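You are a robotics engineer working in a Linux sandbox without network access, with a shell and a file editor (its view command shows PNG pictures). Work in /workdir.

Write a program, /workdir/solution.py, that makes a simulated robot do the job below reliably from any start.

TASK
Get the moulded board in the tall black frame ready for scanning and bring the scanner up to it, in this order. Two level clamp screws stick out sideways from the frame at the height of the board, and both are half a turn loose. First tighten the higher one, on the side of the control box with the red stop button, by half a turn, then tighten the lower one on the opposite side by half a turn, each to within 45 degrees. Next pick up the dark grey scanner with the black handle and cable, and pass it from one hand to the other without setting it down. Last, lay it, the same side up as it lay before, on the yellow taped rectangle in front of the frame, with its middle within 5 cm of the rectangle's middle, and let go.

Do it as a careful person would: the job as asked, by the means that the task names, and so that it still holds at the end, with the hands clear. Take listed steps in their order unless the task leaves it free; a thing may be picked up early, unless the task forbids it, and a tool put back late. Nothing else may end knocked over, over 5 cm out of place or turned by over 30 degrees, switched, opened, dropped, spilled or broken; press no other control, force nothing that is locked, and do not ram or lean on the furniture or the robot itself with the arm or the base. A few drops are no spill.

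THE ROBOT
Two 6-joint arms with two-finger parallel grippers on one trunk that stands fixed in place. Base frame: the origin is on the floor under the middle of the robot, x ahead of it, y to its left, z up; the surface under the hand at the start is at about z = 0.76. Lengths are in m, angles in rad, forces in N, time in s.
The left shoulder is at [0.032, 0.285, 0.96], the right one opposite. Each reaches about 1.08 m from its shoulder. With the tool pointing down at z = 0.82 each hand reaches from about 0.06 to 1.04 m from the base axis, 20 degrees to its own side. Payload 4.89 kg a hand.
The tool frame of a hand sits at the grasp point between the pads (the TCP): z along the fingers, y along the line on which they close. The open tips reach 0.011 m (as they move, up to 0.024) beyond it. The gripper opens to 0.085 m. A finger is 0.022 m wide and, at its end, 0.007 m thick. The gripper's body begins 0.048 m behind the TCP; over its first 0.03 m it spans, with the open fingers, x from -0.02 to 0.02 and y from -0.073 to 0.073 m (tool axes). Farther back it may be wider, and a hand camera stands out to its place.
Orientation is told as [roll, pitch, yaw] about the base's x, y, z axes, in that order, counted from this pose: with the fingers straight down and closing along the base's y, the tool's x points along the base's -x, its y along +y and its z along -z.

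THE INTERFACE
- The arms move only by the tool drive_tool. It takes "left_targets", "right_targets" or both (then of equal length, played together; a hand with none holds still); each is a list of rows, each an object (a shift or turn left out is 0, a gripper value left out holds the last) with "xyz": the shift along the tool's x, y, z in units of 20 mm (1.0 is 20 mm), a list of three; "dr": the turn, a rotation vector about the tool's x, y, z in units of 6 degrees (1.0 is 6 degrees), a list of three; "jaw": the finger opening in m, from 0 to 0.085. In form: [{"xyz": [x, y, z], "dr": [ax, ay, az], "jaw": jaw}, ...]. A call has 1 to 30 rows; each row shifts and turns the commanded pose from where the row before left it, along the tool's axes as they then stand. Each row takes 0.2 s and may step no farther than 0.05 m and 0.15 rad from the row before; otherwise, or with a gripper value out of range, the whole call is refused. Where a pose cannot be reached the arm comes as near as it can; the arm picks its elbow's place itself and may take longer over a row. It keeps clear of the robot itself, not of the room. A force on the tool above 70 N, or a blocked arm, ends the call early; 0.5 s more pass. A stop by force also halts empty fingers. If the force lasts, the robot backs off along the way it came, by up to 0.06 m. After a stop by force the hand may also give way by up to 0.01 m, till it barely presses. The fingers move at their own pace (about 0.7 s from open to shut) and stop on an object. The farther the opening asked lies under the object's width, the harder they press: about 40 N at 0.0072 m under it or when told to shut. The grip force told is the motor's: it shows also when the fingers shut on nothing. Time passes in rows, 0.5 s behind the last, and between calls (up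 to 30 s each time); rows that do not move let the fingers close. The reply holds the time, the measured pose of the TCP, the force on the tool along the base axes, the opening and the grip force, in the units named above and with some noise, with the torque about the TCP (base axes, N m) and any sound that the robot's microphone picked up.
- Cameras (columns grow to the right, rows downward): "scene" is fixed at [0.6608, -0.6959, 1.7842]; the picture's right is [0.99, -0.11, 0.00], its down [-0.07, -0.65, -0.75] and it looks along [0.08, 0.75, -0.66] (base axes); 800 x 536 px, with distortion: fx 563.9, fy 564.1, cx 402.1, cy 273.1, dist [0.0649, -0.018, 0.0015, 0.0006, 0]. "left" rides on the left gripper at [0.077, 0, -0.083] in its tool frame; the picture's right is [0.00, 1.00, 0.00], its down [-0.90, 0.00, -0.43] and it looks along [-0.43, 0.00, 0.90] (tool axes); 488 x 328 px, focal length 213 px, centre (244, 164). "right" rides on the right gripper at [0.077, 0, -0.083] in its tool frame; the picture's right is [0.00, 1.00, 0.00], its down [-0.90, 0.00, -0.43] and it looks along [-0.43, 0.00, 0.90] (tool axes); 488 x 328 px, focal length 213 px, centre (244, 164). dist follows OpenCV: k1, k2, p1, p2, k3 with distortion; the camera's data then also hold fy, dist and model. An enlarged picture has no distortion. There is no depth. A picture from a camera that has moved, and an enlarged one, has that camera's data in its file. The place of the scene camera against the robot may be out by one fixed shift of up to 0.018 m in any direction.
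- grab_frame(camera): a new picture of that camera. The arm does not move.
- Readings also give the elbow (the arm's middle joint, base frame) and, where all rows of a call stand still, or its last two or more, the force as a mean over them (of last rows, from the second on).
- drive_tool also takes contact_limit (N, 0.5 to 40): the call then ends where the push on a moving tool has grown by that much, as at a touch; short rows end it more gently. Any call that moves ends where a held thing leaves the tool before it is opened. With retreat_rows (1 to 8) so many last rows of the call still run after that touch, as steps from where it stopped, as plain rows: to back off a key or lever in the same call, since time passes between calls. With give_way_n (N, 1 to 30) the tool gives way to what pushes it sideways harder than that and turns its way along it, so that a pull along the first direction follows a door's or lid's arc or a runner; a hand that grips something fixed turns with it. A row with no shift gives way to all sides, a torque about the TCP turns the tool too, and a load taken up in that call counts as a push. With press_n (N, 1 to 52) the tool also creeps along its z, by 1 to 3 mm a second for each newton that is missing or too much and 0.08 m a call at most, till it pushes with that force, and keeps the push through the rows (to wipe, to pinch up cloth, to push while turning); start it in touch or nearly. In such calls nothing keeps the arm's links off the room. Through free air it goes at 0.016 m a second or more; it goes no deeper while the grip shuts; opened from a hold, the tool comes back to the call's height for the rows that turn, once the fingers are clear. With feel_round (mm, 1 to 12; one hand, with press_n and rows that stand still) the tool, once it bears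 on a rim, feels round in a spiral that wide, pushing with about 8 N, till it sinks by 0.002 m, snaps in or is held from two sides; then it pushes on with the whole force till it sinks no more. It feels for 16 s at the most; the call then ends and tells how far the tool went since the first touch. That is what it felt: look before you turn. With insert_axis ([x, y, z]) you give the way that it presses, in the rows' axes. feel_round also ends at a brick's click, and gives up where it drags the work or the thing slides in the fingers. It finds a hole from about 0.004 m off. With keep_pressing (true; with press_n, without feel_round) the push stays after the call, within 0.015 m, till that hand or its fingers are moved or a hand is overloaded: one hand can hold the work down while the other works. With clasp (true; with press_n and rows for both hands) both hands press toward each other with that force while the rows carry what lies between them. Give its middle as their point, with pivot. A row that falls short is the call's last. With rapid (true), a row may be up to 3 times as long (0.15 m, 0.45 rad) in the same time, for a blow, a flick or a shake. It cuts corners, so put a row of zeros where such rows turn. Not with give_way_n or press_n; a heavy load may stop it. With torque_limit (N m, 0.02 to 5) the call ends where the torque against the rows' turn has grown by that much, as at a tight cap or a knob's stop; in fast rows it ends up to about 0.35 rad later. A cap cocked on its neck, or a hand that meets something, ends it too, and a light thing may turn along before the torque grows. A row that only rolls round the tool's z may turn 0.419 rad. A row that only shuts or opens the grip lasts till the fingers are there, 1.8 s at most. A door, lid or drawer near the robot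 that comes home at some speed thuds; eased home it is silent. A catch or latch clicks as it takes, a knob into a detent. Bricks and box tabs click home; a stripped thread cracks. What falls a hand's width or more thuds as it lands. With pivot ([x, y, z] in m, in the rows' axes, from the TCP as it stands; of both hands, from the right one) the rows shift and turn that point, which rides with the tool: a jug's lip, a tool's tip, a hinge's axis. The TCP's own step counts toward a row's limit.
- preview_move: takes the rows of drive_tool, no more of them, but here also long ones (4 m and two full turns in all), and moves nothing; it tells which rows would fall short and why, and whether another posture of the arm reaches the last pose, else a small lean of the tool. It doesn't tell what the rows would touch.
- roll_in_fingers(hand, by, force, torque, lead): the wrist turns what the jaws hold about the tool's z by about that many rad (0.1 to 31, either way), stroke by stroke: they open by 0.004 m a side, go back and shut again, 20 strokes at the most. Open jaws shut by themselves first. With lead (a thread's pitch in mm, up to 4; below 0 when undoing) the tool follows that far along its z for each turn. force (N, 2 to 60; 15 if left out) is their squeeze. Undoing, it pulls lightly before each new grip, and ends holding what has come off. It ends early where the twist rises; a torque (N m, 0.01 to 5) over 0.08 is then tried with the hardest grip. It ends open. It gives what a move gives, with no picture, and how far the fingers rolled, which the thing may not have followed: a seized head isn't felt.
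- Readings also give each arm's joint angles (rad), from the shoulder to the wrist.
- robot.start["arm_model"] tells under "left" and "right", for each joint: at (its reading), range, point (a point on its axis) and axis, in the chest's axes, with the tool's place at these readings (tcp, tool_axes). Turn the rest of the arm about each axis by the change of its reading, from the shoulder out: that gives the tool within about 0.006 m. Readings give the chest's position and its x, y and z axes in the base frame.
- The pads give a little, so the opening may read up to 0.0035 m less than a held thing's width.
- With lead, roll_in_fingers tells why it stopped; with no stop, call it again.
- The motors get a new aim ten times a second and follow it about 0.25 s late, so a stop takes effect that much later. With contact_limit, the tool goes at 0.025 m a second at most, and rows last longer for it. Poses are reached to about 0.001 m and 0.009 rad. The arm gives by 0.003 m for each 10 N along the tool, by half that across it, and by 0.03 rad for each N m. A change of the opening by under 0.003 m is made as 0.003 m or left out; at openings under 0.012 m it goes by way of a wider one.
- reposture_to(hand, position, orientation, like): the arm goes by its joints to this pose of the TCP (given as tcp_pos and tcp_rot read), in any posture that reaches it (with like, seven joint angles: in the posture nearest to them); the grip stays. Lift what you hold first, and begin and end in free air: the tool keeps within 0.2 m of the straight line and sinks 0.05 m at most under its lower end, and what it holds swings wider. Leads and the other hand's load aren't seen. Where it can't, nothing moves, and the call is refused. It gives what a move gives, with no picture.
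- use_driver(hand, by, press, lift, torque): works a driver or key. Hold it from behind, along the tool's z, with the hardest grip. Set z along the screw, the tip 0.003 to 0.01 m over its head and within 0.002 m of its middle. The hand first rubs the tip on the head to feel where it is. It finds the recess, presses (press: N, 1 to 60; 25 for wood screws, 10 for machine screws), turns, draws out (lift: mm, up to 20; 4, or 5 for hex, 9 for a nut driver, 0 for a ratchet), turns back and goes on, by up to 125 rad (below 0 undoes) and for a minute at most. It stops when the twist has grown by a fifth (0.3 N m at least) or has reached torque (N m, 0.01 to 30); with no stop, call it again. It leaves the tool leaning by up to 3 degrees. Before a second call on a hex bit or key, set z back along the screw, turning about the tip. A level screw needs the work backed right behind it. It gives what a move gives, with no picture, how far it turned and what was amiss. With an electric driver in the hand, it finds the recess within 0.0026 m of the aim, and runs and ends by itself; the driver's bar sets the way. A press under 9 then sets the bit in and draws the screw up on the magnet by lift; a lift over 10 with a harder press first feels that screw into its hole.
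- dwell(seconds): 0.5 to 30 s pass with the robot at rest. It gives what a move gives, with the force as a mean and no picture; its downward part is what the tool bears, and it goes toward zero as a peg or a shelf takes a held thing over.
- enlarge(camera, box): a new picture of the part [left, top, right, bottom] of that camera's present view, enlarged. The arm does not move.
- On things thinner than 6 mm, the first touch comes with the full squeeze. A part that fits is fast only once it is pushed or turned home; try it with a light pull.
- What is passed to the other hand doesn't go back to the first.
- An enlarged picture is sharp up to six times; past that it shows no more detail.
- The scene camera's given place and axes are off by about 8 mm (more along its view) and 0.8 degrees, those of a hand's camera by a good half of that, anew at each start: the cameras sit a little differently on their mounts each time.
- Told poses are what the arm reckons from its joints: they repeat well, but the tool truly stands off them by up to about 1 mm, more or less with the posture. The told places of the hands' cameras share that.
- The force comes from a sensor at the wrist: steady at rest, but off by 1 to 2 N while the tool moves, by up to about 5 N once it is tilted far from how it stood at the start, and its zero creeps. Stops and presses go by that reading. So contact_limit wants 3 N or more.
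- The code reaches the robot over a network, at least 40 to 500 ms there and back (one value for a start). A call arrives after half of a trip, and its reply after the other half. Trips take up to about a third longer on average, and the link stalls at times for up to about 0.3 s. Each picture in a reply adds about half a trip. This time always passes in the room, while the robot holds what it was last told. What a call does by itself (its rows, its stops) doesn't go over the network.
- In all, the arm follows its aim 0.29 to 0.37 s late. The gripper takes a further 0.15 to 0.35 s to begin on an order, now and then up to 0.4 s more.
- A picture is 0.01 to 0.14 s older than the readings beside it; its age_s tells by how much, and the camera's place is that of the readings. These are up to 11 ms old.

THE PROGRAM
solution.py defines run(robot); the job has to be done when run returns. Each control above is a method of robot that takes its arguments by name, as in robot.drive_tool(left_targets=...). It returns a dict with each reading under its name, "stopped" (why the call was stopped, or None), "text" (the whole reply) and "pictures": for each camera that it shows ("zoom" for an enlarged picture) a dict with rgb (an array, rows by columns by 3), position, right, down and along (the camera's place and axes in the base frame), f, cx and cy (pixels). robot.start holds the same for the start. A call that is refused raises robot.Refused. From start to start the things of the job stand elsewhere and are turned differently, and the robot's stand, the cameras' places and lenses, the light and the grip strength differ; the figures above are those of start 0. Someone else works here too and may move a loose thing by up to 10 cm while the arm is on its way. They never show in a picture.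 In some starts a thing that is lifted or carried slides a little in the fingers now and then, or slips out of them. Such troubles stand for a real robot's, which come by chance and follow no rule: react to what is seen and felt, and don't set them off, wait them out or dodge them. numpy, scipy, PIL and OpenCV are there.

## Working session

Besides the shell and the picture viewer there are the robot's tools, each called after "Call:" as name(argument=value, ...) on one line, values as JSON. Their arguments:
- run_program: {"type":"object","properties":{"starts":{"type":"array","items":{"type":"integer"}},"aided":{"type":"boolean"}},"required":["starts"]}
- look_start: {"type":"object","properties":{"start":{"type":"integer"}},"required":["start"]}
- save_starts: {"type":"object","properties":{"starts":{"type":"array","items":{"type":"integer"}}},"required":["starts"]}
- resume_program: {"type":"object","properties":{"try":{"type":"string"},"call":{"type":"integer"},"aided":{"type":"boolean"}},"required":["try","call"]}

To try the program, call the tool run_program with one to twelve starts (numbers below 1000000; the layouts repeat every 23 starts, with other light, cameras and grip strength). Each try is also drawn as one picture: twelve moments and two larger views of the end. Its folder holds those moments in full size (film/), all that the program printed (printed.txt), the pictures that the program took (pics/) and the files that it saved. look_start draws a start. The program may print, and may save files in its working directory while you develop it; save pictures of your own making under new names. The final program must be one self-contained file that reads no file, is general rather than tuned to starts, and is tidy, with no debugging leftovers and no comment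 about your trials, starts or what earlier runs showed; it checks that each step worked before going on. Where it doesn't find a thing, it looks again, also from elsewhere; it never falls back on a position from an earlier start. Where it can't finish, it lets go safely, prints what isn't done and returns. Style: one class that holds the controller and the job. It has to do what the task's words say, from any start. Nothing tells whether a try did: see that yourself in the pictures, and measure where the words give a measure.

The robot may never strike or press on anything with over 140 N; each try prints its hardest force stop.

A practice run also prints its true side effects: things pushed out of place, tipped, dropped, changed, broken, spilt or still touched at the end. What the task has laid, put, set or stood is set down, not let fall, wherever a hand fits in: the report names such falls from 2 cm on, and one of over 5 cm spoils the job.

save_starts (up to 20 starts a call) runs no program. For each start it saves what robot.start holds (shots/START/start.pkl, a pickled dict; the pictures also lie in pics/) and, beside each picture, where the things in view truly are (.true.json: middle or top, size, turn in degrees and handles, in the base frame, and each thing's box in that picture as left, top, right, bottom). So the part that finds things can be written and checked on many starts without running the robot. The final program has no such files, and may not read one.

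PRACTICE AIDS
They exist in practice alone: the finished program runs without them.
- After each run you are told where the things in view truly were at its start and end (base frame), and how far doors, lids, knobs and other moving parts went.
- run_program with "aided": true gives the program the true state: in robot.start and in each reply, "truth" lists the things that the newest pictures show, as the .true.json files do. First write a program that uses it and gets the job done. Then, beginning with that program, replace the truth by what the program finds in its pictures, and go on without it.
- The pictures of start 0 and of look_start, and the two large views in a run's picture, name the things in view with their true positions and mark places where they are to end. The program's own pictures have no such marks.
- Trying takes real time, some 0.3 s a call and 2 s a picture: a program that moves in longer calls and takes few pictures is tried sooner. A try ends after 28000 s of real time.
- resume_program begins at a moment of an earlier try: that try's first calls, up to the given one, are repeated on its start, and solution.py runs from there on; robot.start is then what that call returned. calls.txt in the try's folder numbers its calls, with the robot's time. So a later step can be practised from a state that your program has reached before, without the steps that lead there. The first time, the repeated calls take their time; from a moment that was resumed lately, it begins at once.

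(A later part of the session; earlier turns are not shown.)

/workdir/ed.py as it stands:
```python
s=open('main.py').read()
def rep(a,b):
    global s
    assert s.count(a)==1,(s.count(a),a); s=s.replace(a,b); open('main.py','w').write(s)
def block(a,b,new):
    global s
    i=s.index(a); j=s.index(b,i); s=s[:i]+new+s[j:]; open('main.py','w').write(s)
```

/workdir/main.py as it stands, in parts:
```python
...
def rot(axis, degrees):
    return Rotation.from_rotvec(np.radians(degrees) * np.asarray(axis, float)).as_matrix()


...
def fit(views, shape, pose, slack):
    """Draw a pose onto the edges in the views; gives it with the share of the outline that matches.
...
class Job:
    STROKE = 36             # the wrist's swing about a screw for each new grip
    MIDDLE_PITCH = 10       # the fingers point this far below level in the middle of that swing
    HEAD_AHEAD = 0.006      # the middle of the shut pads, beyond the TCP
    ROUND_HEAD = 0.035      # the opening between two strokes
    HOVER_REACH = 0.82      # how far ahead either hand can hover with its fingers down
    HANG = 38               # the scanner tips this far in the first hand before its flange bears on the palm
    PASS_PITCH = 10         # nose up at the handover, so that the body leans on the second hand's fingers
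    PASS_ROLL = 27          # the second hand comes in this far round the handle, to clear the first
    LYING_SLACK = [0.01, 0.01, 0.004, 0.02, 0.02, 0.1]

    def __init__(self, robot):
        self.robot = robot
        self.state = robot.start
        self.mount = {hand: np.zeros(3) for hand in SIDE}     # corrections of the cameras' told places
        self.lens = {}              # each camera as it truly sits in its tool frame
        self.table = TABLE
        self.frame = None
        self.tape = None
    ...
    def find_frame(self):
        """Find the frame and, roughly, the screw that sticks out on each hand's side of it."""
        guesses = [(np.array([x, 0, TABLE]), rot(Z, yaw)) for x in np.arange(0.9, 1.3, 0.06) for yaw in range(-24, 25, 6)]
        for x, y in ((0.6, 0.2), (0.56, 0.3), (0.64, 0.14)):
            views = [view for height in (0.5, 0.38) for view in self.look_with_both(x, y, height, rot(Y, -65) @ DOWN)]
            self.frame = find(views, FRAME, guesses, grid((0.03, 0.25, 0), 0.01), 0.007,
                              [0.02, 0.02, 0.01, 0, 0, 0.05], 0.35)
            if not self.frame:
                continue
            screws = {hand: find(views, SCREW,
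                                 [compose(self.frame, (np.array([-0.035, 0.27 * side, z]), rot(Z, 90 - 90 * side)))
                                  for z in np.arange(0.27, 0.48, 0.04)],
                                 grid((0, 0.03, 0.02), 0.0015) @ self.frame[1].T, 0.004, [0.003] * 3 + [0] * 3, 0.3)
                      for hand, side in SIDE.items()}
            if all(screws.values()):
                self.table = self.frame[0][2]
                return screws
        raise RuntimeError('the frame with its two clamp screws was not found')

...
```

```bash
cd /workdir && python3 - <<'E'
from ed import *
rep('''rot(Z, yaw)) for x in np.arange(0.9, 1.3, 0.06) for yaw''','''rot(Z, yaw))
                   for x in np.arange(0.9, 1.3, 0.06) for yaw''')
rep('''    LYING_SLACK = [0.01, 0.01, 0.004, 0.02, 0.02, 0.1]
''','''    LYING_SLACK = [0.01, 0.01, 0.004, 0.02, 0.02, 0.1]      # for a thing on the table, as fit() takes it
''')
import ast,re
src=open('main.py').read(); t=ast.parse(src)
names=[n.name for n in ast.walk(t) if isinstance(n,ast.FunctionDef)]+re.findall(r'^\s*([A-Z_]+) =',src,re.M)
print('unused:',[n for n in names if len(re.findall(r'\b'+n+r'\b',src))<2])
import random; random.seed(5)
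S=[random.randrange(100,40000)*23+k for k in range(23)]; random.shuffle(S); print(S)
E
grep -n "truth\|open(\|pickle\|debug" main.py; cp main.py solution.py
```

```text
unused: ['__init__']
[373968, 328987, 562704, 238724, 80460, 172945, 542709, 589328, 378136, 709330, 276757, 576231, 46003, 867414, 821918, 387320, 22074, 423588, 156000, 617523, 704149, 801230, 377688]
```

Call:
run_program(starts=[373968,328987,562704,238724,80460,172945,542709,589328,378136,709330,276757,576231])

```text
start 373968: the program ran to its end; ended at 348 s after 154 calls; force stops 0; side effects: none; picture: runs/023_start373968/film.png
truly, at the start (base frame, m): upper clamp screw middle [1.066, 0.232, 1.168], turned to 180.0 degrees (shut 0.0, open 720.0); lower clamp screw middle [1.065, -0.24, 1.121], turned to 180.0 degrees (shut 0.0, open 720.0); scanner tool head middle [0.574, -0.109, 0.792], turned -131.0 degrees; taped scan spot top [0.795, 0.02, 0.76], turned -90.0 degrees
truly, at the end (base frame, m): upper clamp screw middle [1.066, 0.231, 1.168], turned to 2.1 degrees (shut 0.0, open 720.0); lower clamp screw middle [1.065, -0.239, 1.121], turned to 1.3 degrees (shut 0.0, open 720.0); scanner tool head middle [0.773, 0.02, 0.792], turned -75.0 degrees; taped scan spot top [0.795, 0.02, 0.76], turned -90.0 degrees
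truly, parts that move: upper clamp screw turns from 0 (shut) to 720 (open) degrees: 180 at the start, 2.1 to 180 on the way, 2.1 at the end; lower clamp screw turns from 0 (shut) to 720 (open) degrees: 180 at the start, 1.3 to 180.7 on the way, 1.3 at the end; scan button slides from 0 (shut) to 3 (open) mm: -0 at the start, -0 to -0 on the way, -0 at the end; long clamp pad slides from 0 (shut) to 2 (open) mm: 0 at the start, 0 to 0 on the way, 0 at the end; long clamp screw turns from 0 (shut) to 720 (open) degrees: 0 at the start, 0 to 0.1 on the way, 0.1 at the end; target frame turns from 0 (shut) to 270 (open) degrees: 0 at the start, 0 to 0 on the way, 0 at the end; lower clamp pad slides from 0 (shut) to 2 (open) mm: 0.6 at the start, 0 to 0.6 on the way, 0 at the end; upper clamp pad slides from 0 (shut) to 2 (open) mm: 0.6 at the start, 0 to 0.6 on the way, 0 at the end
Done: both screws are tightened and the scanner lies on the tape.

start 328987: the program ran to its end; ended at 318 s after 171 calls; force stops 0; side effects: none; picture: runs/023_start328987/film.png
truly, at the start (base frame, m): upper clamp screw middle [1.066, 0.232, 1.168], turned to 180.0 degrees (shut 0.0, open 720.0); lower clamp screw middle [1.065, -0.24, 1.121], turned to 180.0 degrees (shut 0.0, open 720.0); scanner tool head middle [0.557, -0.039, 0.792], turned -139.0 degrees; taped scan spot top [0.795, 0.02, 0.76], turned -90.0 degrees
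truly, at the end (base frame, m): upper clamp screw middle [1.066, 0.231, 1.168], turned to 1.2 degrees (shut 0.0, open 720.0); lower clamp screw middle [1.065, -0.239, 1.121], turned to 1.6 degrees (shut 0.0, open 720.0); scanner tool head middle [0.78, 0.025, 0.792], turned -75.0 degrees; taped scan spot top [0.795, 0.02, 0.76], turned -90.0 degrees
truly, parts that move: upper clamp screw turns from 0 (shut) to 720 (open) degrees: 180 at the start, 1.2 to 180 on the way, 1.2 at the end; lower clamp screw turns from 0 (shut) to 720 (open) degrees: 180 at the start, 1.6 to 180.7 on the way, 1.6 at the end; scan button slides from 0 (shut) to 3 (open) mm: -0 at the start, -0 to -0 on the way, -0 at the end; upper clamp pad slides from 0 (shut) to 2 (open) mm: 0.6 at the start, 0 to 0.6 on the way, 0 at the end; long clamp pad slides from 0 (shut) to 2 (open) mm: 0 at the start, 0 to 0 on the way, 0 at the end; long clamp screw turns from 0 (shut) to 720 (open) degrees: 0 at the start, 0 to 0.1 on the way, 0.1 at the end; target frame turns from 0 (shut) to 270 (open) degrees: 0 at the start, 0 to 0 on the way, 0 at the end; lower clamp pad slides from 0 (shut) to 2 (open) mm: 0.6 at the start, 0 to 0.6 on the way, 0 at the end
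Done: both screws are tightened and the scanner lies on the tape.

start 562704: the program ran to its end; ended at 332 s after 151 calls; force stops 0; side effects: none; picture: runs/023_start562704/film.png
truly, at the start (base frame, m): upper clamp screw middle [1.066, 0.182, 1.168], turned to 180.0 degrees (shut 0.0, open 720.0); lower clamp screw middle [1.066, -0.29, 1.121], turned to 180.0 degrees (shut 0.0, open 720.0); scanner tool head middle [0.825, -0.135, 0.792], turned 131.0 degrees; taped scan spot top [0.795, -0.03, 0.76], turned -90.0 degrees
truly, at the end (base frame, m): upper clamp screw middle [1.065, 0.181, 1.168], turned to 1.0 degrees (shut 0.0, open 720.0); lower clamp screw middle [1.066, -0.289, 1.121], turned to 4.5 degrees (shut 0.0, open 720.0); scanner tool head middle [0.777, -0.026, 0.792], turned -75.0 degrees; taped scan spot top [0.795, -0.03, 0.76], turned -90.0 degrees
truly, parts that move: upper clamp screw turns from 0 (shut) to 720 (open) degrees: 180 at the start, 1 to 180 on the way, 1 at the end; lower clamp screw turns from 0 (shut) to 720 (open) degrees: 180 at the start, 4.4 to 180.4 on the way, 4.5 at the end; scan button slides from 0 (shut) to 3 (open) mm: -0 at the start, -0 to -0 on the way, -0 at the end; upper clamp pad slides from 0 (shut) to 2 (open) mm: 0.6 at the start, 0 to 0.6 on the way, 0 at the end; long clamp pad slides from 0 (shut) to 2 (open) mm: 0 at the start, 0 to 0 on the way, 0 at the end; long clamp screw turns from 0 (shut) to 720 (open) degrees: 0 at the start, 0 to 0.1 on the way, 0.1 at the end; target frame turns from 0 (shut) to 270 (open) degrees: 0 at the start, 0 to 0 on the way, 0 at the end; lower clamp pad slides from 0 (shut) to 2 (open) mm: 0.6 at the start, 0 to 0.6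 on the way, 0 at the end
Done: both screws are tightened and the scanner lies on the tape.

start 238724: the program ran to its end; ended at 271 s after 150 calls; force stops 0; side effects: none; picture: runs/023_start238724/film.png
truly, at the start (base frame, m): upper clamp screw middle [1.066, 0.232, 1.168], turned to 180.0 degrees (shut 0.0, open 720.0); lower clamp screw middle [1.065, -0.24, 1.121], turned to 180.0 degrees (shut 0.0, open 720.0); scanner tool head middle [0.472, -0.076, 0.792], turned -154.0 degrees; taped scan spot top [0.795, 0.02, 0.76], turned -90.0 degrees
truly, at the end (base frame, m): upper clamp screw middle [1.066, 0.231, 1.168], turned to -3.1 degrees (shut 0.0, open 720.0); lower clamp screw middle [1.065, -0.239, 1.121], turned to 7.1 degrees (shut 0.0, open 720.0); scanner tool head middle [0.779, 0.023, 0.792], turned -76.0 degrees; taped scan spot top [0.795, 0.02, 0.76], turned -90.0 degrees
truly, parts that move: upper clamp screw turns from 0 (shut) to 720 (open) degrees: 180 at the start, -3.1 to 180 on the way, -3.1 at the end; lower clamp screw turns from 0 (shut) to 720 (open) degrees: 180 at the start, 7.1 to 180.5 on the way, 7.1 at the end; long clamp pad slides from 0 (shut) to 2 (open) mm: 0 at the start, 0 to 0 on the way, 0 at the end; long clamp screw turns from 0 (shut) to 720 (open) degrees: 0 at the start, 0 to 0.1 on the way, 0.1 at the end; target frame turns from 0 (shut) to 270 (open) degrees: 0 at the start, 0 to 0 on the way, 0 at the end; lower clamp pad slides from 0 (shut) to 2 (open) mm: 0.6 at the start, 0 to 0.6 on the way, 0 at the end; upper clamp pad slides from 0 (shut) to 2 (open) mm: 0.6 at the start, -0 to 0.6 on the way, -0 at the end; gauge lifting lever turns from 0 (shut) to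 60 (open) degrees: -0 at the start, -0 to -0 on the way, -0 at the end
Done: both screws are tightened and the scanner lies on the tape.

start 80460: the program ran to its end; ended at 323 s after 171 calls; force stops 0; side effects: none; picture: runs/023_start80460/film.png
truly, at the start (base frame, m): upper clamp screw middle [1.066, 0.232, 1.168], turned to 180.0 degrees (shut 0.0, open 720.0); lower clamp screw middle [1.066, -0.24, 1.121], turned to 180.0 degrees (shut 0.0, open 720.0); scanner tool head middle [0.554, 0.031, 0.792], turned 161.0 degrees; taped scan spot top [0.795, 0.02, 0.76], turned -90.0 degrees
truly, at the end (base frame, m): upper clamp screw middle [1.065, 0.231, 1.168], turned to -1.0 degrees (shut 0.0, open 720.0); lower clamp screw middle [1.066, -0.239, 1.121], turned to 0.0 degrees (shut 0.0, open 720.0); scanner tool head middle [0.778, 0.032, 0.792], turned -105.0 degrees; taped scan spot top [0.795, 0.02, 0.76], turned -90.0 degrees
truly, parts that move: upper clamp screw turns from 0 (shut) to 720 (open) degrees: 180 at the start, -1.1 to 180 on the way, -1 at the end; lower clamp screw turns from 0 (shut) to 720 (open) degrees: 180 at the start, -0 to 180.4 on the way, 0 at the end; power switch turns from -13 (shut) to 13 (open) degrees: 13 at the start, 13 to 13 on the way, 13 at the end; long clamp pad slides from 0 (shut) to 2 (open) mm: 0 at the start, 0 to 0 on the way, 0 at the end; long clamp screw turns from 0 (shut) to 720 (open) degrees: 0 at the start, 0 to 0.1 on the way, 0.1 at the end; target frame turns from 0 (shut) to 270 (open) degrees: 0 at the start, 0 to 0 on the way, 0 at the end; lower clamp pad slides from 0 (shut) to 2 (open) mm: 0.6 at the start, 0 to 0.6 on the way, 0 at the end; upper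 clamp pad slides from 0 (shut) to 2 (open) mm: 0.6 at the start, -0 to 0.6 on the way, -0 at the end
Done: both screws are tightened and the scanner lies on the tape.

start 172945: the program ran to its end; ended at 399 s after 172 calls; force stops 0; side effects: none; picture: runs/023_start172945/film.png
truly, at the start (base frame, m): upper clamp screw middle [1.066, 0.232, 1.168], turned to 180.0 degrees (shut 0.0, open 720.0); lower clamp screw middle [1.066, -0.24, 1.121], turned to 180.0 degrees (shut 0.0, open 720.0); scanner tool head middle [0.645, 0.035, 0.792], turned 58.0 degrees; taped scan spot top [0.795, 0.02, 0.76], turned -90.0 degrees
truly, at the end (base frame, m): upper clamp screw middle [1.065, 0.231, 1.168], turned to -5.1 degrees (shut 0.0, open 720.0); lower clamp screw middle [1.066, -0.239, 1.121], turned to -1.1 degrees (shut 0.0, open 720.0); scanner tool head middle [0.782, 0.028, 0.792], turned -105.0 degrees; taped scan spot top [0.795, 0.02, 0.76], turned -90.0 degrees
truly, parts that move: upper clamp screw turns from 0 (shut) to 720 (open) degrees: 180 at the start, -5.2 to 180 on the way, -5.1 at the end; lower clamp screw turns from 0 (shut) to 720 (open) degrees: 180 at the start, -1.1 to 180.2 on the way, -1.1 at the end; upper clamp pad slides from 0 (shut) to 2 (open) mm: 0.6 at the start, -0 to 0.6 on the way, -0 at the end; long clamp pad slides from 0 (shut) to 2 (open) mm: 0 at the start, 0 to 0 on the way, 0 at the end; long clamp screw turns from 0 (shut) to 720 (open) degrees: 0 at the start, 0 to 0.1 on the way, 0.1 at the end; target frame turns from 0 (shut) to 270 (open) degrees: 0 at the start, 0 to 0 on the way, 0 at the end; lower clamp pad slides from 0 (shut) to 2 (open) mm: 0.6 at the start, 0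 to 0.6 on the way, 0 at the end; gauge lifting lever turns from 0 (shut) to 60 (open) degrees: -0 at the start, -0 to -0 on the way, -0 at the end
Done: both screws are tightened and the scanner lies on the tape.

start 542709: the program ran to its end; ended at 269 s after 150 calls; force stops 0; side effects: none; picture: runs/023_start542709/film.png
truly, at the start (base frame, m): upper clamp screw middle [1.066, 0.232, 1.168], turned to 180.0 degrees (shut 0.0, open 720.0); lower clamp screw middle [1.065, -0.24, 1.121], turned to 180.0 degrees (shut 0.0, open 720.0); scanner tool head middle [0.621, -0.076, 0.792], turned -178.0 degrees; taped scan spot top [0.795, 0.02, 0.76], turned -90.0 degrees
truly, at the end (base frame, m): upper clamp screw middle [1.066, 0.231, 1.168], turned to -5.3 degrees (shut 0.0, open 720.0); lower clamp screw middle [1.065, -0.239, 1.121], turned to 0.1 degrees (shut 0.0, open 720.0); scanner tool head middle [0.776, 0.022, 0.792], turned -75.0 degrees; taped scan spot top [0.795, 0.02, 0.76], turned -90.0 degrees
truly, parts that move: upper clamp screw turns from 0 (shut) to 720 (open) degrees: 180 at the start, -5.4 to 180 on the way, -5.3 at the end; lower clamp screw turns from 0 (shut) to 720 (open) degrees: 180 at the start, 0.1 to 180.5 on the way, 0.1 at the end; power switch turns from -13 (shut) to 13 (open) degrees: 13 at the start, 13 to 13 on the way, 13 at the end; long clamp pad slides from 0 (shut) to 2 (open) mm: 0 at the start, 0 to 0 on the way, 0 at the end; long clamp screw turns from 0 (shut) to 720 (open) degrees: 0 at the start, 0 to 0.1 on the way, 0.1 at the end; target frame turns from 0 (shut) to 270 (open) degrees: 0 at the start, 0 to 0 on the way, -0 at the end; lower clamp pad slides from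 0 (shut) to 2 (open) mm: 0.6 at the start, 0 to 0.6 on the way, 0 at the end; upper clamp pad slides from 0 (shut) to 2 (open) mm: 0.6 at the start, -0 to 0.6 on the way, -0 at the end
Done: both screws are tightened and the scanner lies on the tape.

start 589328: the program ran to its end; ended at 332 s after 150 calls; force stops 0; side effects: none; picture: runs/023_start589328/film.png
truly, at the start (base frame, m): upper clamp screw middle [1.066, 0.182, 1.168], turned to 180.0 degrees (shut 0.0, open 720.0); lower clamp screw middle [1.066, -0.29, 1.121], turned to 180.0 degrees (shut 0.0, open 720.0); scanner tool head middle [0.717, -0.069, 0.792], turned 80.0 degrees; taped scan spot top [0.795, -0.03, 0.76], turned -90.0 degrees
truly, at the end (base frame, m): upper clamp screw middle [1.065, 0.181, 1.168], turned to 3.6 degrees (shut 0.0, open 720.0); lower clamp screw middle [1.066, -0.289, 1.121], turned to 4.0 degrees (shut 0.0, open 720.0); scanner tool head middle [0.773, -0.028, 0.792], turned -75.0 degrees; taped scan spot top [0.795, -0.03, 0.76], turned -90.0 degrees
truly, parts that move: upper clamp screw turns from 0 (shut) to 720 (open) degrees: 180 at the start, 3.6 to 180 on the way, 3.6 at the end; lower clamp screw turns from 0 (shut) to 720 (open) degrees: 180 at the start, 4 to 180.7 on the way, 4 at the end; upper clamp pad slides from 0 (shut) to 2 (open) mm: 0.6 at the start, 0 to 0.6 on the way, 0 at the end; long clamp pad slides from 0 (shut) to 2 (open) mm: 0 at the start, 0 to 0 on the way, 0 at the end; long clamp screw turns from 0 (shut) to 720 (open) degrees: 0 at the start, 0 to 0.1 on the way, 0.1 at the end; target frame turns from 0 (shut) to 270 (open) degrees: 0 at the start, 0 to 0 on the way, 0 at the end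; lower clamp pad slides from 0 (shut) to 2 (open) mm: 0.6 at the start, 0 to 0.6 on the way, 0 at the end; gauge lifting lever turns from 0 (shut) to 60 (open) degrees: -0 at the start, -0 to -0 on the way, -0 at the end
Done: both screws are tightened and the scanner lies on the tape.

start 378136: the program ran to its end; ended at 267 s after 149 calls; force stops 0; side effects: none; picture: runs/023_start378136/film.png
truly, at the start (base frame, m): upper clamp screw middle [1.066, 0.232, 1.168], turned to 180.0 degrees (shut 0.0, open 720.0); lower clamp screw middle [1.065, -0.24, 1.121], turned to 180.0 degrees (shut 0.0, open 720.0); scanner tool head middle [0.525, 0.075, 0.792], turned -72.0 degrees; taped scan spot top [0.795, 0.02, 0.76], turned -90.0 degrees
truly, at the end (base frame, m): lower clamp screw middle [1.065, -0.239, 1.121], turned to 1.4 degrees (shut 0.0, open 720.0); scanner tool head middle [0.779, 0.037, 0.792], turned -105.0 degrees; taped scan spot top [0.795, 0.02, 0.76], turned -90.0 degrees
truly, parts that move: upper clamp screw turns from 0 (shut) to 720 (open) degrees: 180 at the start, -3.5 to 180 on the way, -3.5 at the end; lower clamp screw turns from 0 (shut) to 720 (open) degrees: 180 at the start, 1.4 to 180.1 on the way, 1.4 at the end; scan button slides from 0 (shut) to 3 (open) mm: -0 at the start, -0 to -0 on the way, -0 at the end; power switch turns from -13 (shut) to 13 (open) degrees: 13 at the start, 13 to 13 on the way, 13 at the end; long clamp pad slides from 0 (shut) to 2 (open) mm: 0 at the start, 0 to 0 on the way, 0 at the end; long clamp screw turns from 0 (shut) to 720 (open) degrees: 0 at the start, 0 to 0.1 on the way, 0.1 at the end; target frame turns from 0 (shut) to 270 (open) degrees: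 0 at the start, 0 to 0 on the way, 0 at the end; lower clamp pad slides from 0 (shut) to 2 (open) mm: 0.6 at the start, 0 to 0.6 on the way, 0 at the end
Done: both screws are tightened and the scanner lies on the tape.

start 709330: the program ran to its end; ended at 297 s after 150 calls; force stops 0; side effects: none; picture: runs/023_start709330/film.png
truly, at the start (base frame, m): upper clamp screw middle [1.066, 0.182, 1.168], turned to 180.0 degrees (shut 0.0, open 720.0); lower clamp screw middle [1.065, -0.29, 1.121], turned to 180.0 degrees (shut 0.0, open 720.0); scanner tool head middle [0.5, 0.008, 0.792], turned -96.0 degrees; taped scan spot top [0.795, -0.03, 0.76], turned -90.0 degrees
truly, at the end (base frame, m): upper clamp screw middle [1.066, 0.181, 1.168], turned to 10.6 degrees (shut 0.0, open 720.0); lower clamp screw middle [1.065, -0.289, 1.121], turned to 0.5 degrees (shut 0.0, open 720.0); scanner tool head middle [0.772, -0.027, 0.792], turned -74.0 degrees; taped scan spot top [0.795, -0.03, 0.76], turned -90.0 degrees
truly, parts that move: upper clamp screw turns from 0 (shut) to 720 (open) degrees: 180 at the start, 10.5 to 180 on the way, 10.6 at the end; lower clamp screw turns from 0 (shut) to 720 (open) degrees: 180 at the start, 0.5 to 180.8 on the way, 0.5 at the end; scan button slides from 0 (shut) to 3 (open) mm: -0 at the start, -0 to -0 on the way, -0 at the end; power switch turns from -13 (shut) to 13 (open) degrees: 13 at the start, 13 to 13 on the way, 13 at the end; save button slides from 0 (shut) to 3 (open) mm: -0 at the start, -0 to -0 on the way, -0 at the end; long clamp pad slides from 0 (shut) to 2 (open) mm: 0 at the start, 0 to 0 on the way, 0 at the end; long clamp screw turns from 0 (shut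) to 720 (open) degrees: 0 at the start, 0 to 0.1 on the way, 0.1 at the end; target frame turns from 0 (shut) to 270 (open) degrees: 0 at the start, 0 to 0 on the way, 0 at the end
Done: both screws are tightened and the scanner lies on the tape.

start 276757: the program ran to its end; ended at 352 s after 193 calls; force stops 0; side effects: none; picture: runs/023_start276757/film.png
truly, at the start (base frame, m): upper clamp screw middle [1.066, 0.232, 1.168], turned to 180.0 degrees (shut 0.0, open 720.0); lower clamp screw middle [1.065, -0.24, 1.121], turned to 180.0 degrees (shut 0.0, open 720.0); scanner tool head middle [0.472, -0.111, 0.792], turned -138.0 degrees; taped scan spot top [0.795, 0.02, 0.76], turned -90.0 degrees
truly, at the end (base frame, m): upper clamp screw middle [1.066, 0.231, 1.168], turned to -2.6 degrees (shut 0.0, open 720.0); lower clamp screw middle [1.065, -0.239, 1.121], turned to 6.6 degrees (shut 0.0, open 720.0); scanner tool head middle [0.785, 0.017, 0.792], turned -76.0 degrees; taped scan spot top [0.795, 0.02, 0.76], turned -90.0 degrees
truly, parts that move: upper clamp screw turns from 0 (shut) to 720 (open) degrees: 180 at the start, -2.7 to 180 on the way, -2.6 at the end; lower clamp screw turns from 0 (shut) to 720 (open) degrees: 180 at the start, 6.6 to 180.5 on the way, 6.6 at the end; power switch turns from -13 (shut) to 13 (open) degrees: 13 at the start, 13 to 13 on the way, 13 at the end; long clamp pad slides from 0 (shut) to 2 (open) mm: 0 at the start, 0 to 0 on the way, 0 at the end; long clamp screw turns from 0 (shut) to 720 (open) degrees: 0 at the start, 0 to 0.1 on the way, 0.1 at the end; target frame turns from 0 (shut) to 270 (open) degrees: 0 at the start, 0 to 0 on the way, 0 at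 the end; lower clamp pad slides from 0 (shut) to 2 (open) mm: 0.6 at the start, 0 to 0.6 on the way, 0 at the end; upper clamp pad slides from 0 (shut) to 2 (open) mm: 0.6 at the start, -0 to 0.6 on the way, -0 at the end
Done: both screws are tightened and the scanner lies on the tape.

start 576231: the program ran to its end; ended at 294 s after 150 calls; force stops 0; side effects: none; picture: runs/023_start576231/film.png
truly, at the start (base frame, m): upper clamp screw middle [1.066, 0.232, 1.168], turned to 180.0 degrees (shut 0.0, open 720.0); lower clamp screw middle [1.065, -0.24, 1.121], turned to 180.0 degrees (shut 0.0, open 720.0); scanner tool head middle [0.552, -0.084, 0.792], turned 65.0 degrees; taped scan spot top [0.795, 0.02, 0.76], turned -90.0 degrees
truly, at the end (base frame, m): upper clamp screw middle [1.066, 0.231, 1.168], turned to 1.0 degrees (shut 0.0, open 720.0); lower clamp screw middle [1.065, -0.239, 1.121], turned to -1.0 degrees (shut 0.0, open 720.0); scanner tool head middle [0.776, 0.026, 0.792], turned -74.0 degrees; taped scan spot top [0.795, 0.02, 0.76], turned -90.0 degrees
truly, parts that move: upper clamp screw turns from 0 (shut) to 720 (open) degrees: 180 at the start, 0.9 to 180 on the way, 1 at the end; lower clamp screw turns from 0 (shut) to 720 (open) degrees: 180 at the start, -1 to 180.8 on the way, -1 at the end; scan button slides from 0 (shut) to 3 (open) mm: -0 at the start, -0 to -0 on the way, -0 at the end; power switch turns from -13 (shut) to 13 (open) degrees: 13 at the start, 13 to 13 on the way, 13 at the end; long clamp pad slides from 0 (shut) to 2 (open) mm: 0 at the start, 0 to 0 on the way, 0 at the end; long clamp screw turns from 0 (shut) to 720 (open) degrees: 0 at the start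, 0 to 0.1 on the way, 0.1 at the end; target frame turns from 0 (shut) to 270 (open) degrees: 0 at the start, 0 to 0 on the way, 0 at the end; lower clamp pad slides from 0 (shut) to 2 (open) mm: 0.6 at the start, 0 to 0.6 on the way, -0 at the end
Done: both screws are tightened and the scanner lies on the tape.
```

```bash
cd /workdir && sed -n '110,135p' runs/023_start328987/calls.txt | cut -c1-170; for r in runs/023_*; do echo $r $(grep -c "left the tool" $r/calls.txt) $(grep -c preview $r/calls.txt); done
```

```text
110 187.2 s preview_move
111 190.8 s drive_tool
112 190.9 s grab_frame
113 192.8 s drive_tool
114 192.9 s grab_frame
115 194.9 s drive_tool
116 198.7 s drive_tool
117 198.8 s grab_frame
118 200.8 s drive_tool
119 204.7 s drive_tool
120 206.6 s drive_tool
121 209.6 s drive_tool
122 211.6 s drive_tool
123 214.8 s drive_tool
124 216.9 s drive_tool
125 217.0 s grab_frame
126 217.2 s grab_frame
127 219.0 s drive_tool
128 219.1 s grab_frame
129 219.2 s grab_frame
130 227.6 s drive_tool
131 227.7 s preview_move
132 231.3 s drive_tool
133 231.4 s grab_frame
134 233.3 s drive_tool
135 233.4 s grab_frame
runs/023_start172945 0 2
runs/023_start238724 0 1
runs/023_start276757 0 3
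runs/023_start328987 0 2
runs/023_start373968 0 1
runs/023_start378136 0 1
runs/023_start542709 0 1
runs/023_start562704 0 1
runs/023_start576231 0 1
runs/023_start589328 0 1
runs/023_start709330 0 1
runs/023_start80460 0 2
```

```bash
cd /workdir && cat > sig.py <<'E'
import sys,glob,itertools
for r in sorted(glob.glob(f'runs/{sys.argv[1]}_*')):
    c=[l.split()[3] for l in open(r+'/calls.txt') if len(l.split())>3 and l.split()[0].isdigit()]
    i=c.index('preview_move')
    print(r[9:],'enl',c.count('enlarge'),' '.join(f'{k[0]}{len(list(g))}' for k,g in itertools.groupby(c[i:])))
E
python3 sig.py 023; echo; python3 sig.py 021 | grep "start55"; ls runs/023_start276757/pics | tail -50 | grep png | tr '\n' ' '
```

```text
start172945 enl 22 p1 d1 g1 d1 g1 d2 g1 d7 g2 d1 g2 d1 p1 d1 g1 d1 g1 d2 g1 d6 g2 d9 g2 d10 g2 d1 g2
start238724 enl 22 p1 d1 g1 d1 g1 d2 g1 d5 g2 d9 g2 d10 g2 d1 g2
start276757 enl 22 p1 d1 g1 d1 g1 d2 g1 d8 g2 d1 g2 d1 p1 d1 g1 d1 g1 d2 g1 d7 g2 d1 g2 d1 p1 d1 g1 d1 g1 d2 g1 d5 g2 d9 g2 d10 g2 d1 g2
start328987 enl 22 p1 d1 g1 d1 g1 d2 g1 d7 g2 d1 g2 d1 p1 d1 g1 d1 g1 d2 g1 d5 g2 d9 g2 d10 g2 d1 g2
start373968 enl 22 p1 d1 g1 d1 g1 d2 g1 d5 g2 d2 g2 d9 g2 d10 g2 d1 g2
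start378136 enl 22 p1 d1 g1 d1 g1 d2 g1 d4 g2 d9 g2 d10 g2 d1 g2
start542709 enl 22 p1 d1 g1 d1 g1 d2 g1 d5 g2 d9 g2 d10 g2 d1 g2
start562704 enl 22 p1 d1 g1 d1 g1 d2 g1 d6 g2 d9 g2 d10 g2 d1 g2
start576231 enl 22 p1 d1 g1 d1 g1 d2 g1 d5 g2 d9 g2 d10 g2 d1 g2
start589328 enl 22 p1 d1 g1 d1 g1 d2 g1 d5 g2 d9 g2 d10 g2 d1 g2
start709330 enl 22 p1 d1 g1 d1 g1 d2 g1 d5 g2 d9 g2 d10 g2 d1 g2
start80460 enl 22 p1 d1 g1 d1 g1 d2 g1 d7 g2 d1 g2 d1 p1 d1 g1 d1 g1 d2 g1 d5 g2 d9 g2 d10 g2 d1 g2

start55 enl 0 p1 d1 g1 d1 g1 d2 g1 d7 g2 d1 g2 d1 p1 d1 g1 d1 g1 d2 g1 d4 g2 d1 g2 d1 p1 d1 g1 d1 g1 d2 g1 d7 g2 d1 g2 d1 p1 d1 g1 d1 g1 d2 g1 d6 g2 d9 g2 d10 g2 d1 g2
139_right.png 141_right.png 145_right.png 155_left.png 156_right.png 159_left.png 160_right.png 164_right.png 167_right.png 170_right.png 179_left.png 180_right.png 183_left.png 184_right.png 188_right.png 190_right.png 194_right.png 201_left.png 202_right.png 213_left.png 214_right.png 227_left.png 228_right.png 230_left.png 231_right.png 
```

Call:
run_program(starts=[46003,867414,821918,387320,22074,423588,156000,617523,704149,801230,377688])

```text
start 46003: the program ran to its end; ended at 309 s after 150 calls; force stops 0; side effects: none; picture: runs/024_start46003/film.png
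truly, at the start (base frame, m): upper clamp screw middle [1.066, 0.232, 1.168], turned to 180.0 degrees (shut 0.0, open 720.0); lower clamp screw middle [1.065, -0.24, 1.121], turned to 180.0 degrees (shut 0.0, open 720.0); scanner tool head middle [0.538, 0.029, 0.792], turned -28.0 degrees; taped scan spot top [0.795, 0.02, 0.76], turned -90.0 degrees
truly, at the end (base frame, m): upper clamp screw middle [1.066, 0.231, 1.168], turned to -2.2 degrees (shut 0.0, open 720.0); lower clamp screw middle [1.065, -0.239, 1.121], turned to 2.5 degrees (shut 0.0, open 720.0); scanner tool head middle [0.776, 0.021, 0.792], turned -75.0 degrees; taped scan spot top [0.795, 0.02, 0.76], turned -90.0 degrees
truly, parts that move: upper clamp screw turns from 0 (shut) to 720 (open) degrees: 180 at the start, -2.2 to 180 on the way, -2.2 at the end; lower clamp screw turns from 0 (shut) to 720 (open) degrees: 180 at the start, 2.5 to 180.4 on the way, 2.5 at the end; upper clamp pad slides from 0 (shut) to 2 (open) mm: 0.6 at the start, -0 to 0.6 on the way, -0 at the end; long clamp pad slides from 0 (shut) to 2 (open) mm: 0 at the start, 0 to 0 on the way, 0 at the end; long clamp screw turns from 0 (shut) to 720 (open) degrees: 0 at the start, 0 to 0.1 on the way, 0.1 at the end; target frame turns from 0 (shut) to 270 (open) degrees: 0 at the start, 0 to 0 on the way, 0 at the end; lower clamp pad slides from 0 (shut) to 2 (open) mm: 0.6 at the start, 0 to 0.6 on the way, 0 at the end; gauge lifting lever turns from 0 (shut) to 60 (open) degrees: -0 at the start, -0 to -0 on the way, -0 at the end
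Done: both screws are tightened and the scanner lies on the tape.

start 867414: the program ran to its end; ended at 292 s after 150 calls; force stops 0; side effects: none; picture: runs/024_start867414/film.png
truly, at the start (base frame, m): upper clamp screw middle [1.066, 0.232, 1.168], turned to 180.0 degrees (shut 0.0, open 720.0); lower clamp screw middle [1.066, -0.24, 1.121], turned to 180.0 degrees (shut 0.0, open 720.0); scanner tool head middle [0.828, -0.063, 0.792], turned 60.0 degrees; taped scan spot top [0.795, 0.02, 0.76], turned -90.0 degrees
truly, at the end (base frame, m): upper clamp screw middle [1.065, 0.231, 1.168], turned to 3.1 degrees (shut 0.0, open 720.0); lower clamp screw middle [1.066, -0.239, 1.121], turned to 4.2 degrees (shut 0.0, open 720.0); scanner tool head middle [0.778, 0.025, 0.792], turned -76.0 degrees; taped scan spot top [0.795, 0.02, 0.76], turned -90.0 degrees
truly, parts that move: upper clamp screw turns from 0 (shut) to 720 (open) degrees: 180 at the start, 3.1 to 180 on the way, 3.1 at the end; lower clamp screw turns from 0 (shut) to 720 (open) degrees: 180 at the start, 4.2 to 180.5 on the way, 4.2 at the end; power switch turns from -13 (shut) to 13 (open) degrees: 13 at the start, 13 to 13 on the way, 13 at the end; long clamp pad slides from 0 (shut) to 2 (open) mm: 0 at the start, 0 to 0 on the way, 0 at the end; long clamp screw turns from 0 (shut) to 720 (open) degrees: 0 at the start, 0 to 0.1 on the way, 0.1 at the end; target frame turns from 0 (shut) to 270 (open) degrees: 0 at the start, 0 to 0 on the way, 0 at the end; lower clamp pad slides from 0 (shut) to 2 (open) mm: 0.6 at the start, 0 to 0.6 on the way, 0 at the end; scan button slides from 0 (shut) to 3 (open) mm: -0 at the start, -0 to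 -0 on the way, -0 at the end
Done: both screws are tightened and the scanner lies on the tape.

start 821918: the program ran to its end; ended at 276 s after 150 calls; force stops 0; side effects: none; picture: runs/024_start821918/film.png
truly, at the start (base frame, m): upper clamp screw middle [1.066, 0.232, 1.168], turned to 180.0 degrees (shut 0.0, open 720.0); lower clamp screw middle [1.065, -0.24, 1.121], turned to 180.0 degrees (shut 0.0, open 720.0); scanner tool head middle [0.771, -0.048, 0.792], turned 9.0 degrees
truly, at the end (base frame, m): upper clamp screw middle [1.066, 0.231, 1.168], turned to 1.9 degrees (shut 0.0, open 720.0); lower clamp screw middle [1.065, -0.239, 1.121], turned to 1.1 degrees (shut 0.0, open 720.0); scanner tool head middle [0.778, 0.021, 0.792], turned -75.0 degrees; taped scan spot top [0.795, 0.02, 0.76], turned -90.0 degrees
truly, parts that move: upper clamp screw turns from 0 (shut) to 720 (open) degrees: 180 at the start, 1.9 to 180 on the way, 1.9 at the end; lower clamp screw turns from 0 (shut) to 720 (open) degrees: 180 at the start, 1.1 to 180.1 on the way, 1.1 at the end; power switch turns from -13 (shut) to 13 (open) degrees: 13 at the start, 13 to 13 on the way, 13 at the end; long clamp pad slides from 0 (shut) to 2 (open) mm: 0 at the start, 0 to 0 on the way, 0 at the end; long clamp screw turns from 0 (shut) to 720 (open) degrees: 0 at the start, 0 to 0.1 on the way, 0.1 at the end; target frame turns from 0 (shut) to 270 (open) degrees: 0 at the start, 0 to 0 on the way, 0 at the end; lower clamp pad slides from 0 (shut) to 2 (open) mm: 0.6 at the start, 0 to 0.6 on the way, 0 at the end; upper clamp pad slides from 0 (shut) to 2 (open) mm: 0.6 at the start, 0 to 0.6 on the way, 0 at the end
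Done: both screws are tightened and the scanner lies on the tape.

start 387320: the program ran to its end; ended at 316 s after 150 calls; force stops 0; side effects: none; picture: runs/024_start387320/film.png
truly, at the start (base frame, m): upper clamp screw middle [1.066, 0.232, 1.168], turned to 180.0 degrees (shut 0.0, open 720.0); lower clamp screw middle [1.065, -0.24, 1.121], turned to 180.0 degrees (shut 0.0, open 720.0); scanner tool head middle [0.625, -0.045, 0.792], turned 72.0 degrees; taped scan spot top [0.795, 0.02, 0.76], turned -90.0 degrees
truly, at the end (base frame, m): upper clamp screw middle [1.066, 0.231, 1.168], turned to 0.2 degrees (shut 0.0, open 720.0); lower clamp screw middle [1.065, -0.239, 1.121], turned to 0.7 degrees (shut 0.0, open 720.0); scanner tool head middle [0.773, 0.022, 0.792], turned -75.0 degrees; taped scan spot top [0.795, 0.02, 0.76], turned -90.0 degrees
truly, parts that move: upper clamp screw turns from 0 (shut) to 720 (open) degrees: 180 at the start, 0.2 to 180 on the way, 0.2 at the end; lower clamp screw turns from 0 (shut) to 720 (open) degrees: 180 at the start, 0.7 to 180.3 on the way, 0.7 at the end; scan button slides from 0 (shut) to 3 (open) mm: -0 at the start, -0 to -0 on the way, -0 at the end; power switch turns from -13 (shut) to 13 (open) degrees: 13 at the start, 13 to 13 on the way, 13 at the end; long clamp pad slides from 0 (shut) to 2 (open) mm: 0 at the start, 0 to 0 on the way, 0 at the end; long clamp screw turns from 0 (shut) to 720 (open) degrees: 0 at the start, 0 to 0.1 on the way, 0.1 at the end; target frame turns from 0 (shut) to 270 (open) degrees: 0 at the start, 0 to 0 on the way, 0 at the end; lower clamp pad slides from 0 (shut) to 2 (open) mm: 0.6 at the start, 0 to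 0.6 on the way, 0 at the end
Done: both screws are tightened and the scanner lies on the tape.

start 22074: the program ran to its end; ended at 320 s after 150 calls; force stops 0; side effects: none; picture: runs/024_start22074/film.png
truly, at the start (base frame, m): upper clamp screw middle [1.066, 0.232, 1.168], turned to 180.0 degrees (shut 0.0, open 720.0); lower clamp screw middle [1.065, -0.24, 1.121], turned to 180.0 degrees (shut 0.0, open 720.0); scanner tool head middle [0.579, -0.051, 0.792], turned 30.0 degrees; taped scan spot top [0.795, 0.02, 0.76], turned -90.0 degrees
truly, at the end (base frame, m): upper clamp screw middle [1.066, 0.231, 1.168], turned to -3.7 degrees (shut 0.0, open 720.0); lower clamp screw middle [1.065, -0.239, 1.121], turned to 4.6 degrees (shut 0.0, open 720.0); scanner tool head middle [0.777, 0.022, 0.792], turned -76.0 degrees; taped scan spot top [0.795, 0.02, 0.76], turned -90.0 degrees
truly, parts that move: upper clamp screw turns from 0 (shut) to 720 (open) degrees: 180 at the start, -3.8 to 180 on the way, -3.7 at the end; lower clamp screw turns from 0 (shut) to 720 (open) degrees: 180 at the start, 4.6 to 180.3 on the way, 4.6 at the end; upper clamp pad slides from 0 (shut) to 2 (open) mm: 0.6 at the start, -0 to 0.6 on the way, -0 at the end; long clamp pad slides from 0 (shut) to 2 (open) mm: 0 at the start, 0 to 0 on the way, 0 at the end; long clamp screw turns from 0 (shut) to 720 (open) degrees: 0 at the start, 0 to 0.1 on the way, 0.1 at the end; target frame turns from 0 (shut) to 270 (open) degrees: 0 at the start, 0 to 0 on the way, 0 at the end; lower clamp pad slides from 0 (shut) to 2 (open) mm: 0.6 at the start, 0 to 0.6 on the way, 0 at the end; gauge lifting lever turns from 0 (shut) to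 60 (open) degrees: -0 at the start, -0 to -0 on the way, -0 at the end
Done: both screws are tightened and the scanner lies on the tape.

start 423588: the program ran to its end; ended at 266 s after 150 calls; force stops 0; side effects: none; picture: runs/024_start423588/film.png
truly, at the start (base frame, m): upper clamp screw middle [1.066, 0.282, 1.168], turned to 180.0 degrees (shut 0.0, open 720.0); lower clamp screw middle [1.065, -0.19, 1.121], turned to 180.0 degrees (shut 0.0, open 720.0); scanner tool head middle [0.544, -0.017, 0.792], turned -111.0 degrees; taped scan spot top [0.795, 0.07, 0.76], turned -90.0 degrees
truly, at the end (base frame, m): lower clamp screw middle [1.065, -0.189, 1.121], turned to 1.7 degrees (shut 0.0, open 720.0); scanner tool head middle [0.777, 0.07, 0.792], turned -74.0 degrees; taped scan spot top [0.795, 0.07, 0.76], turned -90.0 degrees
truly, parts that move: upper clamp screw turns from 0 (shut) to 720 (open) degrees: 180 at the start, -0.5 to 180 on the way, -0.2 at the end; lower clamp screw turns from 0 (shut) to 720 (open) degrees: 180 at the start, 1.7 to 180.3 on the way, 1.7 at the end; scan button slides from 0 (shut) to 3 (open) mm: -0 at the start, -0 to -0 on the way, -0 at the end; long clamp pad slides from 0 (shut) to 2 (open) mm: 0 at the start, 0 to 0 on the way, 0 at the end; long clamp screw turns from 0 (shut) to 720 (open) degrees: 0 at the start, 0 to 0.1 on the way, 0.1 at the end; target frame turns from 0 (shut) to 270 (open) degrees: 0 at the start, 0 to 0 on the way, 0 at the end; lower clamp pad slides from 0 (shut) to 2 (open) mm: 0.6 at the start, 0 to 0.6 on the way, 0 at the end; upper clamp pad slides from 0 (shut) to 2 (open) mm: 0.6 at the start, -0 to 0.6 on the way, -0 at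 the end
Done: both screws are tightened and the scanner lies on the tape.

start 156000: the program ran to its end; ended at 308 s after 150 calls; force stops 0; side effects: none; picture: runs/024_start156000/film.png
truly, at the start (base frame, m): upper clamp screw middle [1.066, 0.232, 1.168], turned to 180.0 degrees (shut 0.0, open 720.0); lower clamp screw middle [1.065, -0.24, 1.121], turned to 180.0 degrees (shut 0.0, open 720.0); scanner tool head middle [0.437, -0.023, 0.792], turned -78.0 degrees; taped scan spot top [0.795, 0.02, 0.76], turned -90.0 degrees
truly, at the end (base frame, m): upper clamp screw middle [1.066, 0.231, 1.168], turned to 1.1 degrees (shut 0.0, open 720.0); lower clamp screw middle [1.065, -0.239, 1.121], turned to 1.4 degrees (shut 0.0, open 720.0); scanner tool head middle [0.782, 0.025, 0.792], turned -75.0 degrees; taped scan spot top [0.795, 0.02, 0.76], turned -90.0 degrees
truly, parts that move: upper clamp screw turns from 0 (shut) to 720 (open) degrees: 180 at the start, 1 to 180 on the way, 1.1 at the end; lower clamp screw turns from 0 (shut) to 720 (open) degrees: 180 at the start, 1.4 to 180.9 on the way, 1.4 at the end; upper clamp pad slides from 0 (shut) to 2 (open) mm: 0.6 at the start, 0 to 0.6 on the way, 0 at the end; long clamp pad slides from 0 (shut) to 2 (open) mm: 0 at the start, 0 to 0 on the way, 0 at the end; long clamp screw turns from 0 (shut) to 720 (open) degrees: 0 at the start, 0 to 0.1 on the way, 0.1 at the end; target frame turns from 0 (shut) to 270 (open) degrees: 0 at the start, 0 to 0 on the way, 0 at the end; lower clamp pad slides from 0 (shut) to 2 (open) mm: 0.6 at the start, 0 to 0.6 on the way, 0 at the end; gauge lifting lever turns from 0 (shut) to 60 (open) degrees: -0 at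 the start, -0 to -0 on the way, -0 at the end
Done: both screws are tightened and the scanner lies on the tape.

start 617523: the program ran to its end; ended at 347 s after 171 calls; force stops 0; side effects: none; picture: runs/024_start617523/film.png
truly, at the start (base frame, m): upper clamp screw middle [1.066, 0.182, 1.168], turned to 180.0 degrees (shut 0.0, open 720.0); lower clamp screw middle [1.065, -0.29, 1.121], turned to 180.0 degrees (shut 0.0, open 720.0); scanner tool head middle [0.714, -0.11, 0.792], turned 46.0 degrees; taped scan spot top [0.795, -0.03, 0.76], turned -90.0 degrees
truly, at the end (base frame, m): upper clamp screw middle [1.066, 0.181, 1.168], turned to 1.4 degrees (shut 0.0, open 720.0); lower clamp screw middle [1.065, -0.289, 1.121], turned to -0.4 degrees (shut 0.0, open 720.0); scanner tool head middle [0.776, -0.021, 0.792], turned -75.0 degrees; taped scan spot top [0.795, -0.03, 0.76], turned -90.0 degrees
truly, parts that move: upper clamp screw turns from 0 (shut) to 720 (open) degrees: 180 at the start, 1.4 to 180 on the way, 1.4 at the end; lower clamp screw turns from 0 (shut) to 720 (open) degrees: 180 at the start, -0.4 to 180.1 on the way, -0.4 at the end; power switch turns from -13 (shut) to 13 (open) degrees: 13 at the start, 13 to 13 on the way, 13 at the end; scan button slides from 0 (shut) to 3 (open) mm: -0 at the start, -0 to -0 on the way, -0 at the end; save button slides from 0 (shut) to 3 (open) mm: -0 at the start, -0 to -0 on the way, -0 at the end; long clamp pad slides from 0 (shut) to 2 (open) mm: 0 at the start, 0 to 0 on the way, 0 at the end; long clamp screw turns from 0 (shut) to 720 (open) degrees: 0 at the start, 0 to 0.1 on the way, 0.1 at the end; target frame turns from 0 (shut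) to 270 (open) degrees: 0 at the start, 0 to 0 on the way, 0 at the end
Done: both screws are tightened and the scanner lies on the tape.

start 704149: the program ran to its end; ended at 275 s after 151 calls; force stops 0; side effects: none; picture: runs/024_start704149/film.png
truly, at the start (base frame, m): upper clamp screw middle [1.066, 0.232, 1.168], turned to 180.0 degrees (shut 0.0, open 720.0); lower clamp screw middle [1.065, -0.24, 1.121], turned to 180.0 degrees (shut 0.0, open 720.0); scanner tool head middle [0.558, 0.02, 0.792], turned 88.0 degrees; taped scan spot top [0.795, 0.02, 0.76], turned -90.0 degrees
truly, at the end (base frame, m): upper clamp screw middle [1.066, 0.231, 1.168], turned to -0.3 degrees (shut 0.0, open 720.0); lower clamp screw middle [1.065, -0.239, 1.121], turned to 0.9 degrees (shut 0.0, open 720.0); scanner tool head middle [0.777, 0.025, 0.792], turned -75.0 degrees; taped scan spot top [0.795, 0.02, 0.76], turned -90.0 degrees
truly, parts that move: upper clamp screw turns from 0 (shut) to 720 (open) degrees: 180 at the start, -0.3 to 180 on the way, -0.3 at the end; lower clamp screw turns from 0 (shut) to 720 (open) degrees: 180 at the start, 0.9 to 180.8 on the way, 0.9 at the end; scan button slides from 0 (shut) to 3 (open) mm: -0 at the start, -0 to -0 on the way, -0 at the end; power switch turns from -13 (shut) to 13 (open) degrees: 13 at the start, 13 to 13 on the way, 13 at the end; long clamp pad slides from 0 (shut) to 2 (open) mm: 0 at the start, 0 to 0 on the way, 0 at the end; long clamp screw turns from 0 (shut) to 720 (open) degrees: 0 at the start, 0 to 0.1 on the way, 0.1 at the end; target frame turns from 0 (shut) to 270 (open) degrees: 0 at the start, 0 to 0 on the way, 0 at the end; lower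 clamp pad slides from 0 (shut) to 2 (open) mm: 0.6 at the start, 0 to 0.6 on the way, 0 at the end
Done: both screws are tightened and the scanner lies on the tape.

start 801230: the program ran to its end; ended at 306 s after 171 calls; force stops 0; side effects: none; picture: runs/024_start801230/film.png
truly, at the start (base frame, m): upper clamp screw middle [1.066, 0.232, 1.168], turned to 180.0 degrees (shut 0.0, open 720.0); lower clamp screw middle [1.065, -0.24, 1.121], turned to 180.0 degrees (shut 0.0, open 720.0); scanner tool head middle [0.682, 0.025, 0.792], turned 6.0 degrees; taped scan spot top [0.795, 0.02, 0.76], turned -90.0 degrees
truly, at the end (base frame, m): upper clamp screw middle [1.066, 0.231, 1.168], turned to -6.1 degrees (shut 0.0, open 720.0); lower clamp screw middle [1.065, -0.239, 1.121], turned to 0.8 degrees (shut 0.0, open 720.0); scanner tool head middle [0.779, 0.024, 0.792], turned -75.0 degrees; taped scan spot top [0.795, 0.02, 0.76], turned -90.0 degrees
truly, parts that move: upper clamp screw turns from 0 (shut) to 720 (open) degrees: 180 at the start, -6.1 to 180 on the way, -6.1 at the end; lower clamp screw turns from 0 (shut) to 720 (open) degrees: 180 at the start, 0.8 to 180.3 on the way, 0.8 at the end; upper clamp pad slides from 0 (shut) to 2 (open) mm: 0.6 at the start, -0 to 0.6 on the way, -0 at the end; long clamp pad slides from 0 (shut) to 2 (open) mm: 0 at the start, 0 to 0 on the way, 0 at the end; long clamp screw turns from 0 (shut) to 720 (open) degrees: 0 at the start, 0 to 0.1 on the way, 0.1 at the end; target frame turns from 0 (shut) to 270 (open) degrees: 0 at the start, 0 to 0 on the way, 0 at the end; lower clamp pad slides from 0 (shut) to 2 (open) mm: 0.6 at the start, 0 to 0.6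 on the way, 0 at the end; gauge lifting lever turns from 0 (shut) to 60 (open) degrees: -0 at the start, -0 to -0 on the way, -0 at the end
Done: both screws are tightened and the scanner lies on the tape.

start 377688: the program ran to its end; ended at 289 s after 151 calls; force stops 0; side effects: none; picture: runs/024_start377688/film.png
truly, at the start (base frame, m): upper clamp screw middle [1.066, 0.232, 1.168], turned to 180.0 degrees (shut 0.0, open 720.0); lower clamp screw middle [1.065, -0.24, 1.121], turned to 180.0 degrees (shut 0.0, open 720.0); scanner tool head middle [0.578, 0.02, 0.792], turned 105.0 degrees; taped scan spot top [0.795, 0.02, 0.76], turned -90.0 degrees
truly, at the end (base frame, m): lower clamp screw middle [1.065, -0.239, 1.121], turned to 3.6 degrees (shut 0.0, open 720.0); scanner tool head middle [0.78, 0.036, 0.792], turned -104.0 degrees; taped scan spot top [0.795, 0.02, 0.76], turned -90.0 degrees
truly, parts that move: upper clamp screw turns from 0 (shut) to 720 (open) degrees: 180 at the start, 1.2 to 180 on the way, 1.5 at the end; lower clamp screw turns from 0 (shut) to 720 (open) degrees: 180 at the start, 3.6 to 180.5 on the way, 3.6 at the end; power switch turns from -13 (shut) to 13 (open) degrees: 13 at the start, 13 to 13 on the way, 13 at the end; long clamp pad slides from 0 (shut) to 2 (open) mm: 0 at the start, 0 to 0 on the way, 0 at the end; long clamp screw turns from 0 (shut) to 720 (open) degrees: 0 at the start, 0 to 0.1 on the way, 0.1 at the end; target frame turns from 0 (shut) to 270 (open) degrees: 0 at the start, 0 to 0 on the way, 0 at the end; lower clamp pad slides from 0 (shut) to 2 (open) mm: 0.6 at the start, 0 to 0.6 on the way, 0 at the end; upper clamp pad slides from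 0 (shut) to 2 (open) mm: 0.6 at the start, 0 to 0.6 on the way, 0 at the end
Done: both screws are tightened and the scanner lies on the tape.
```

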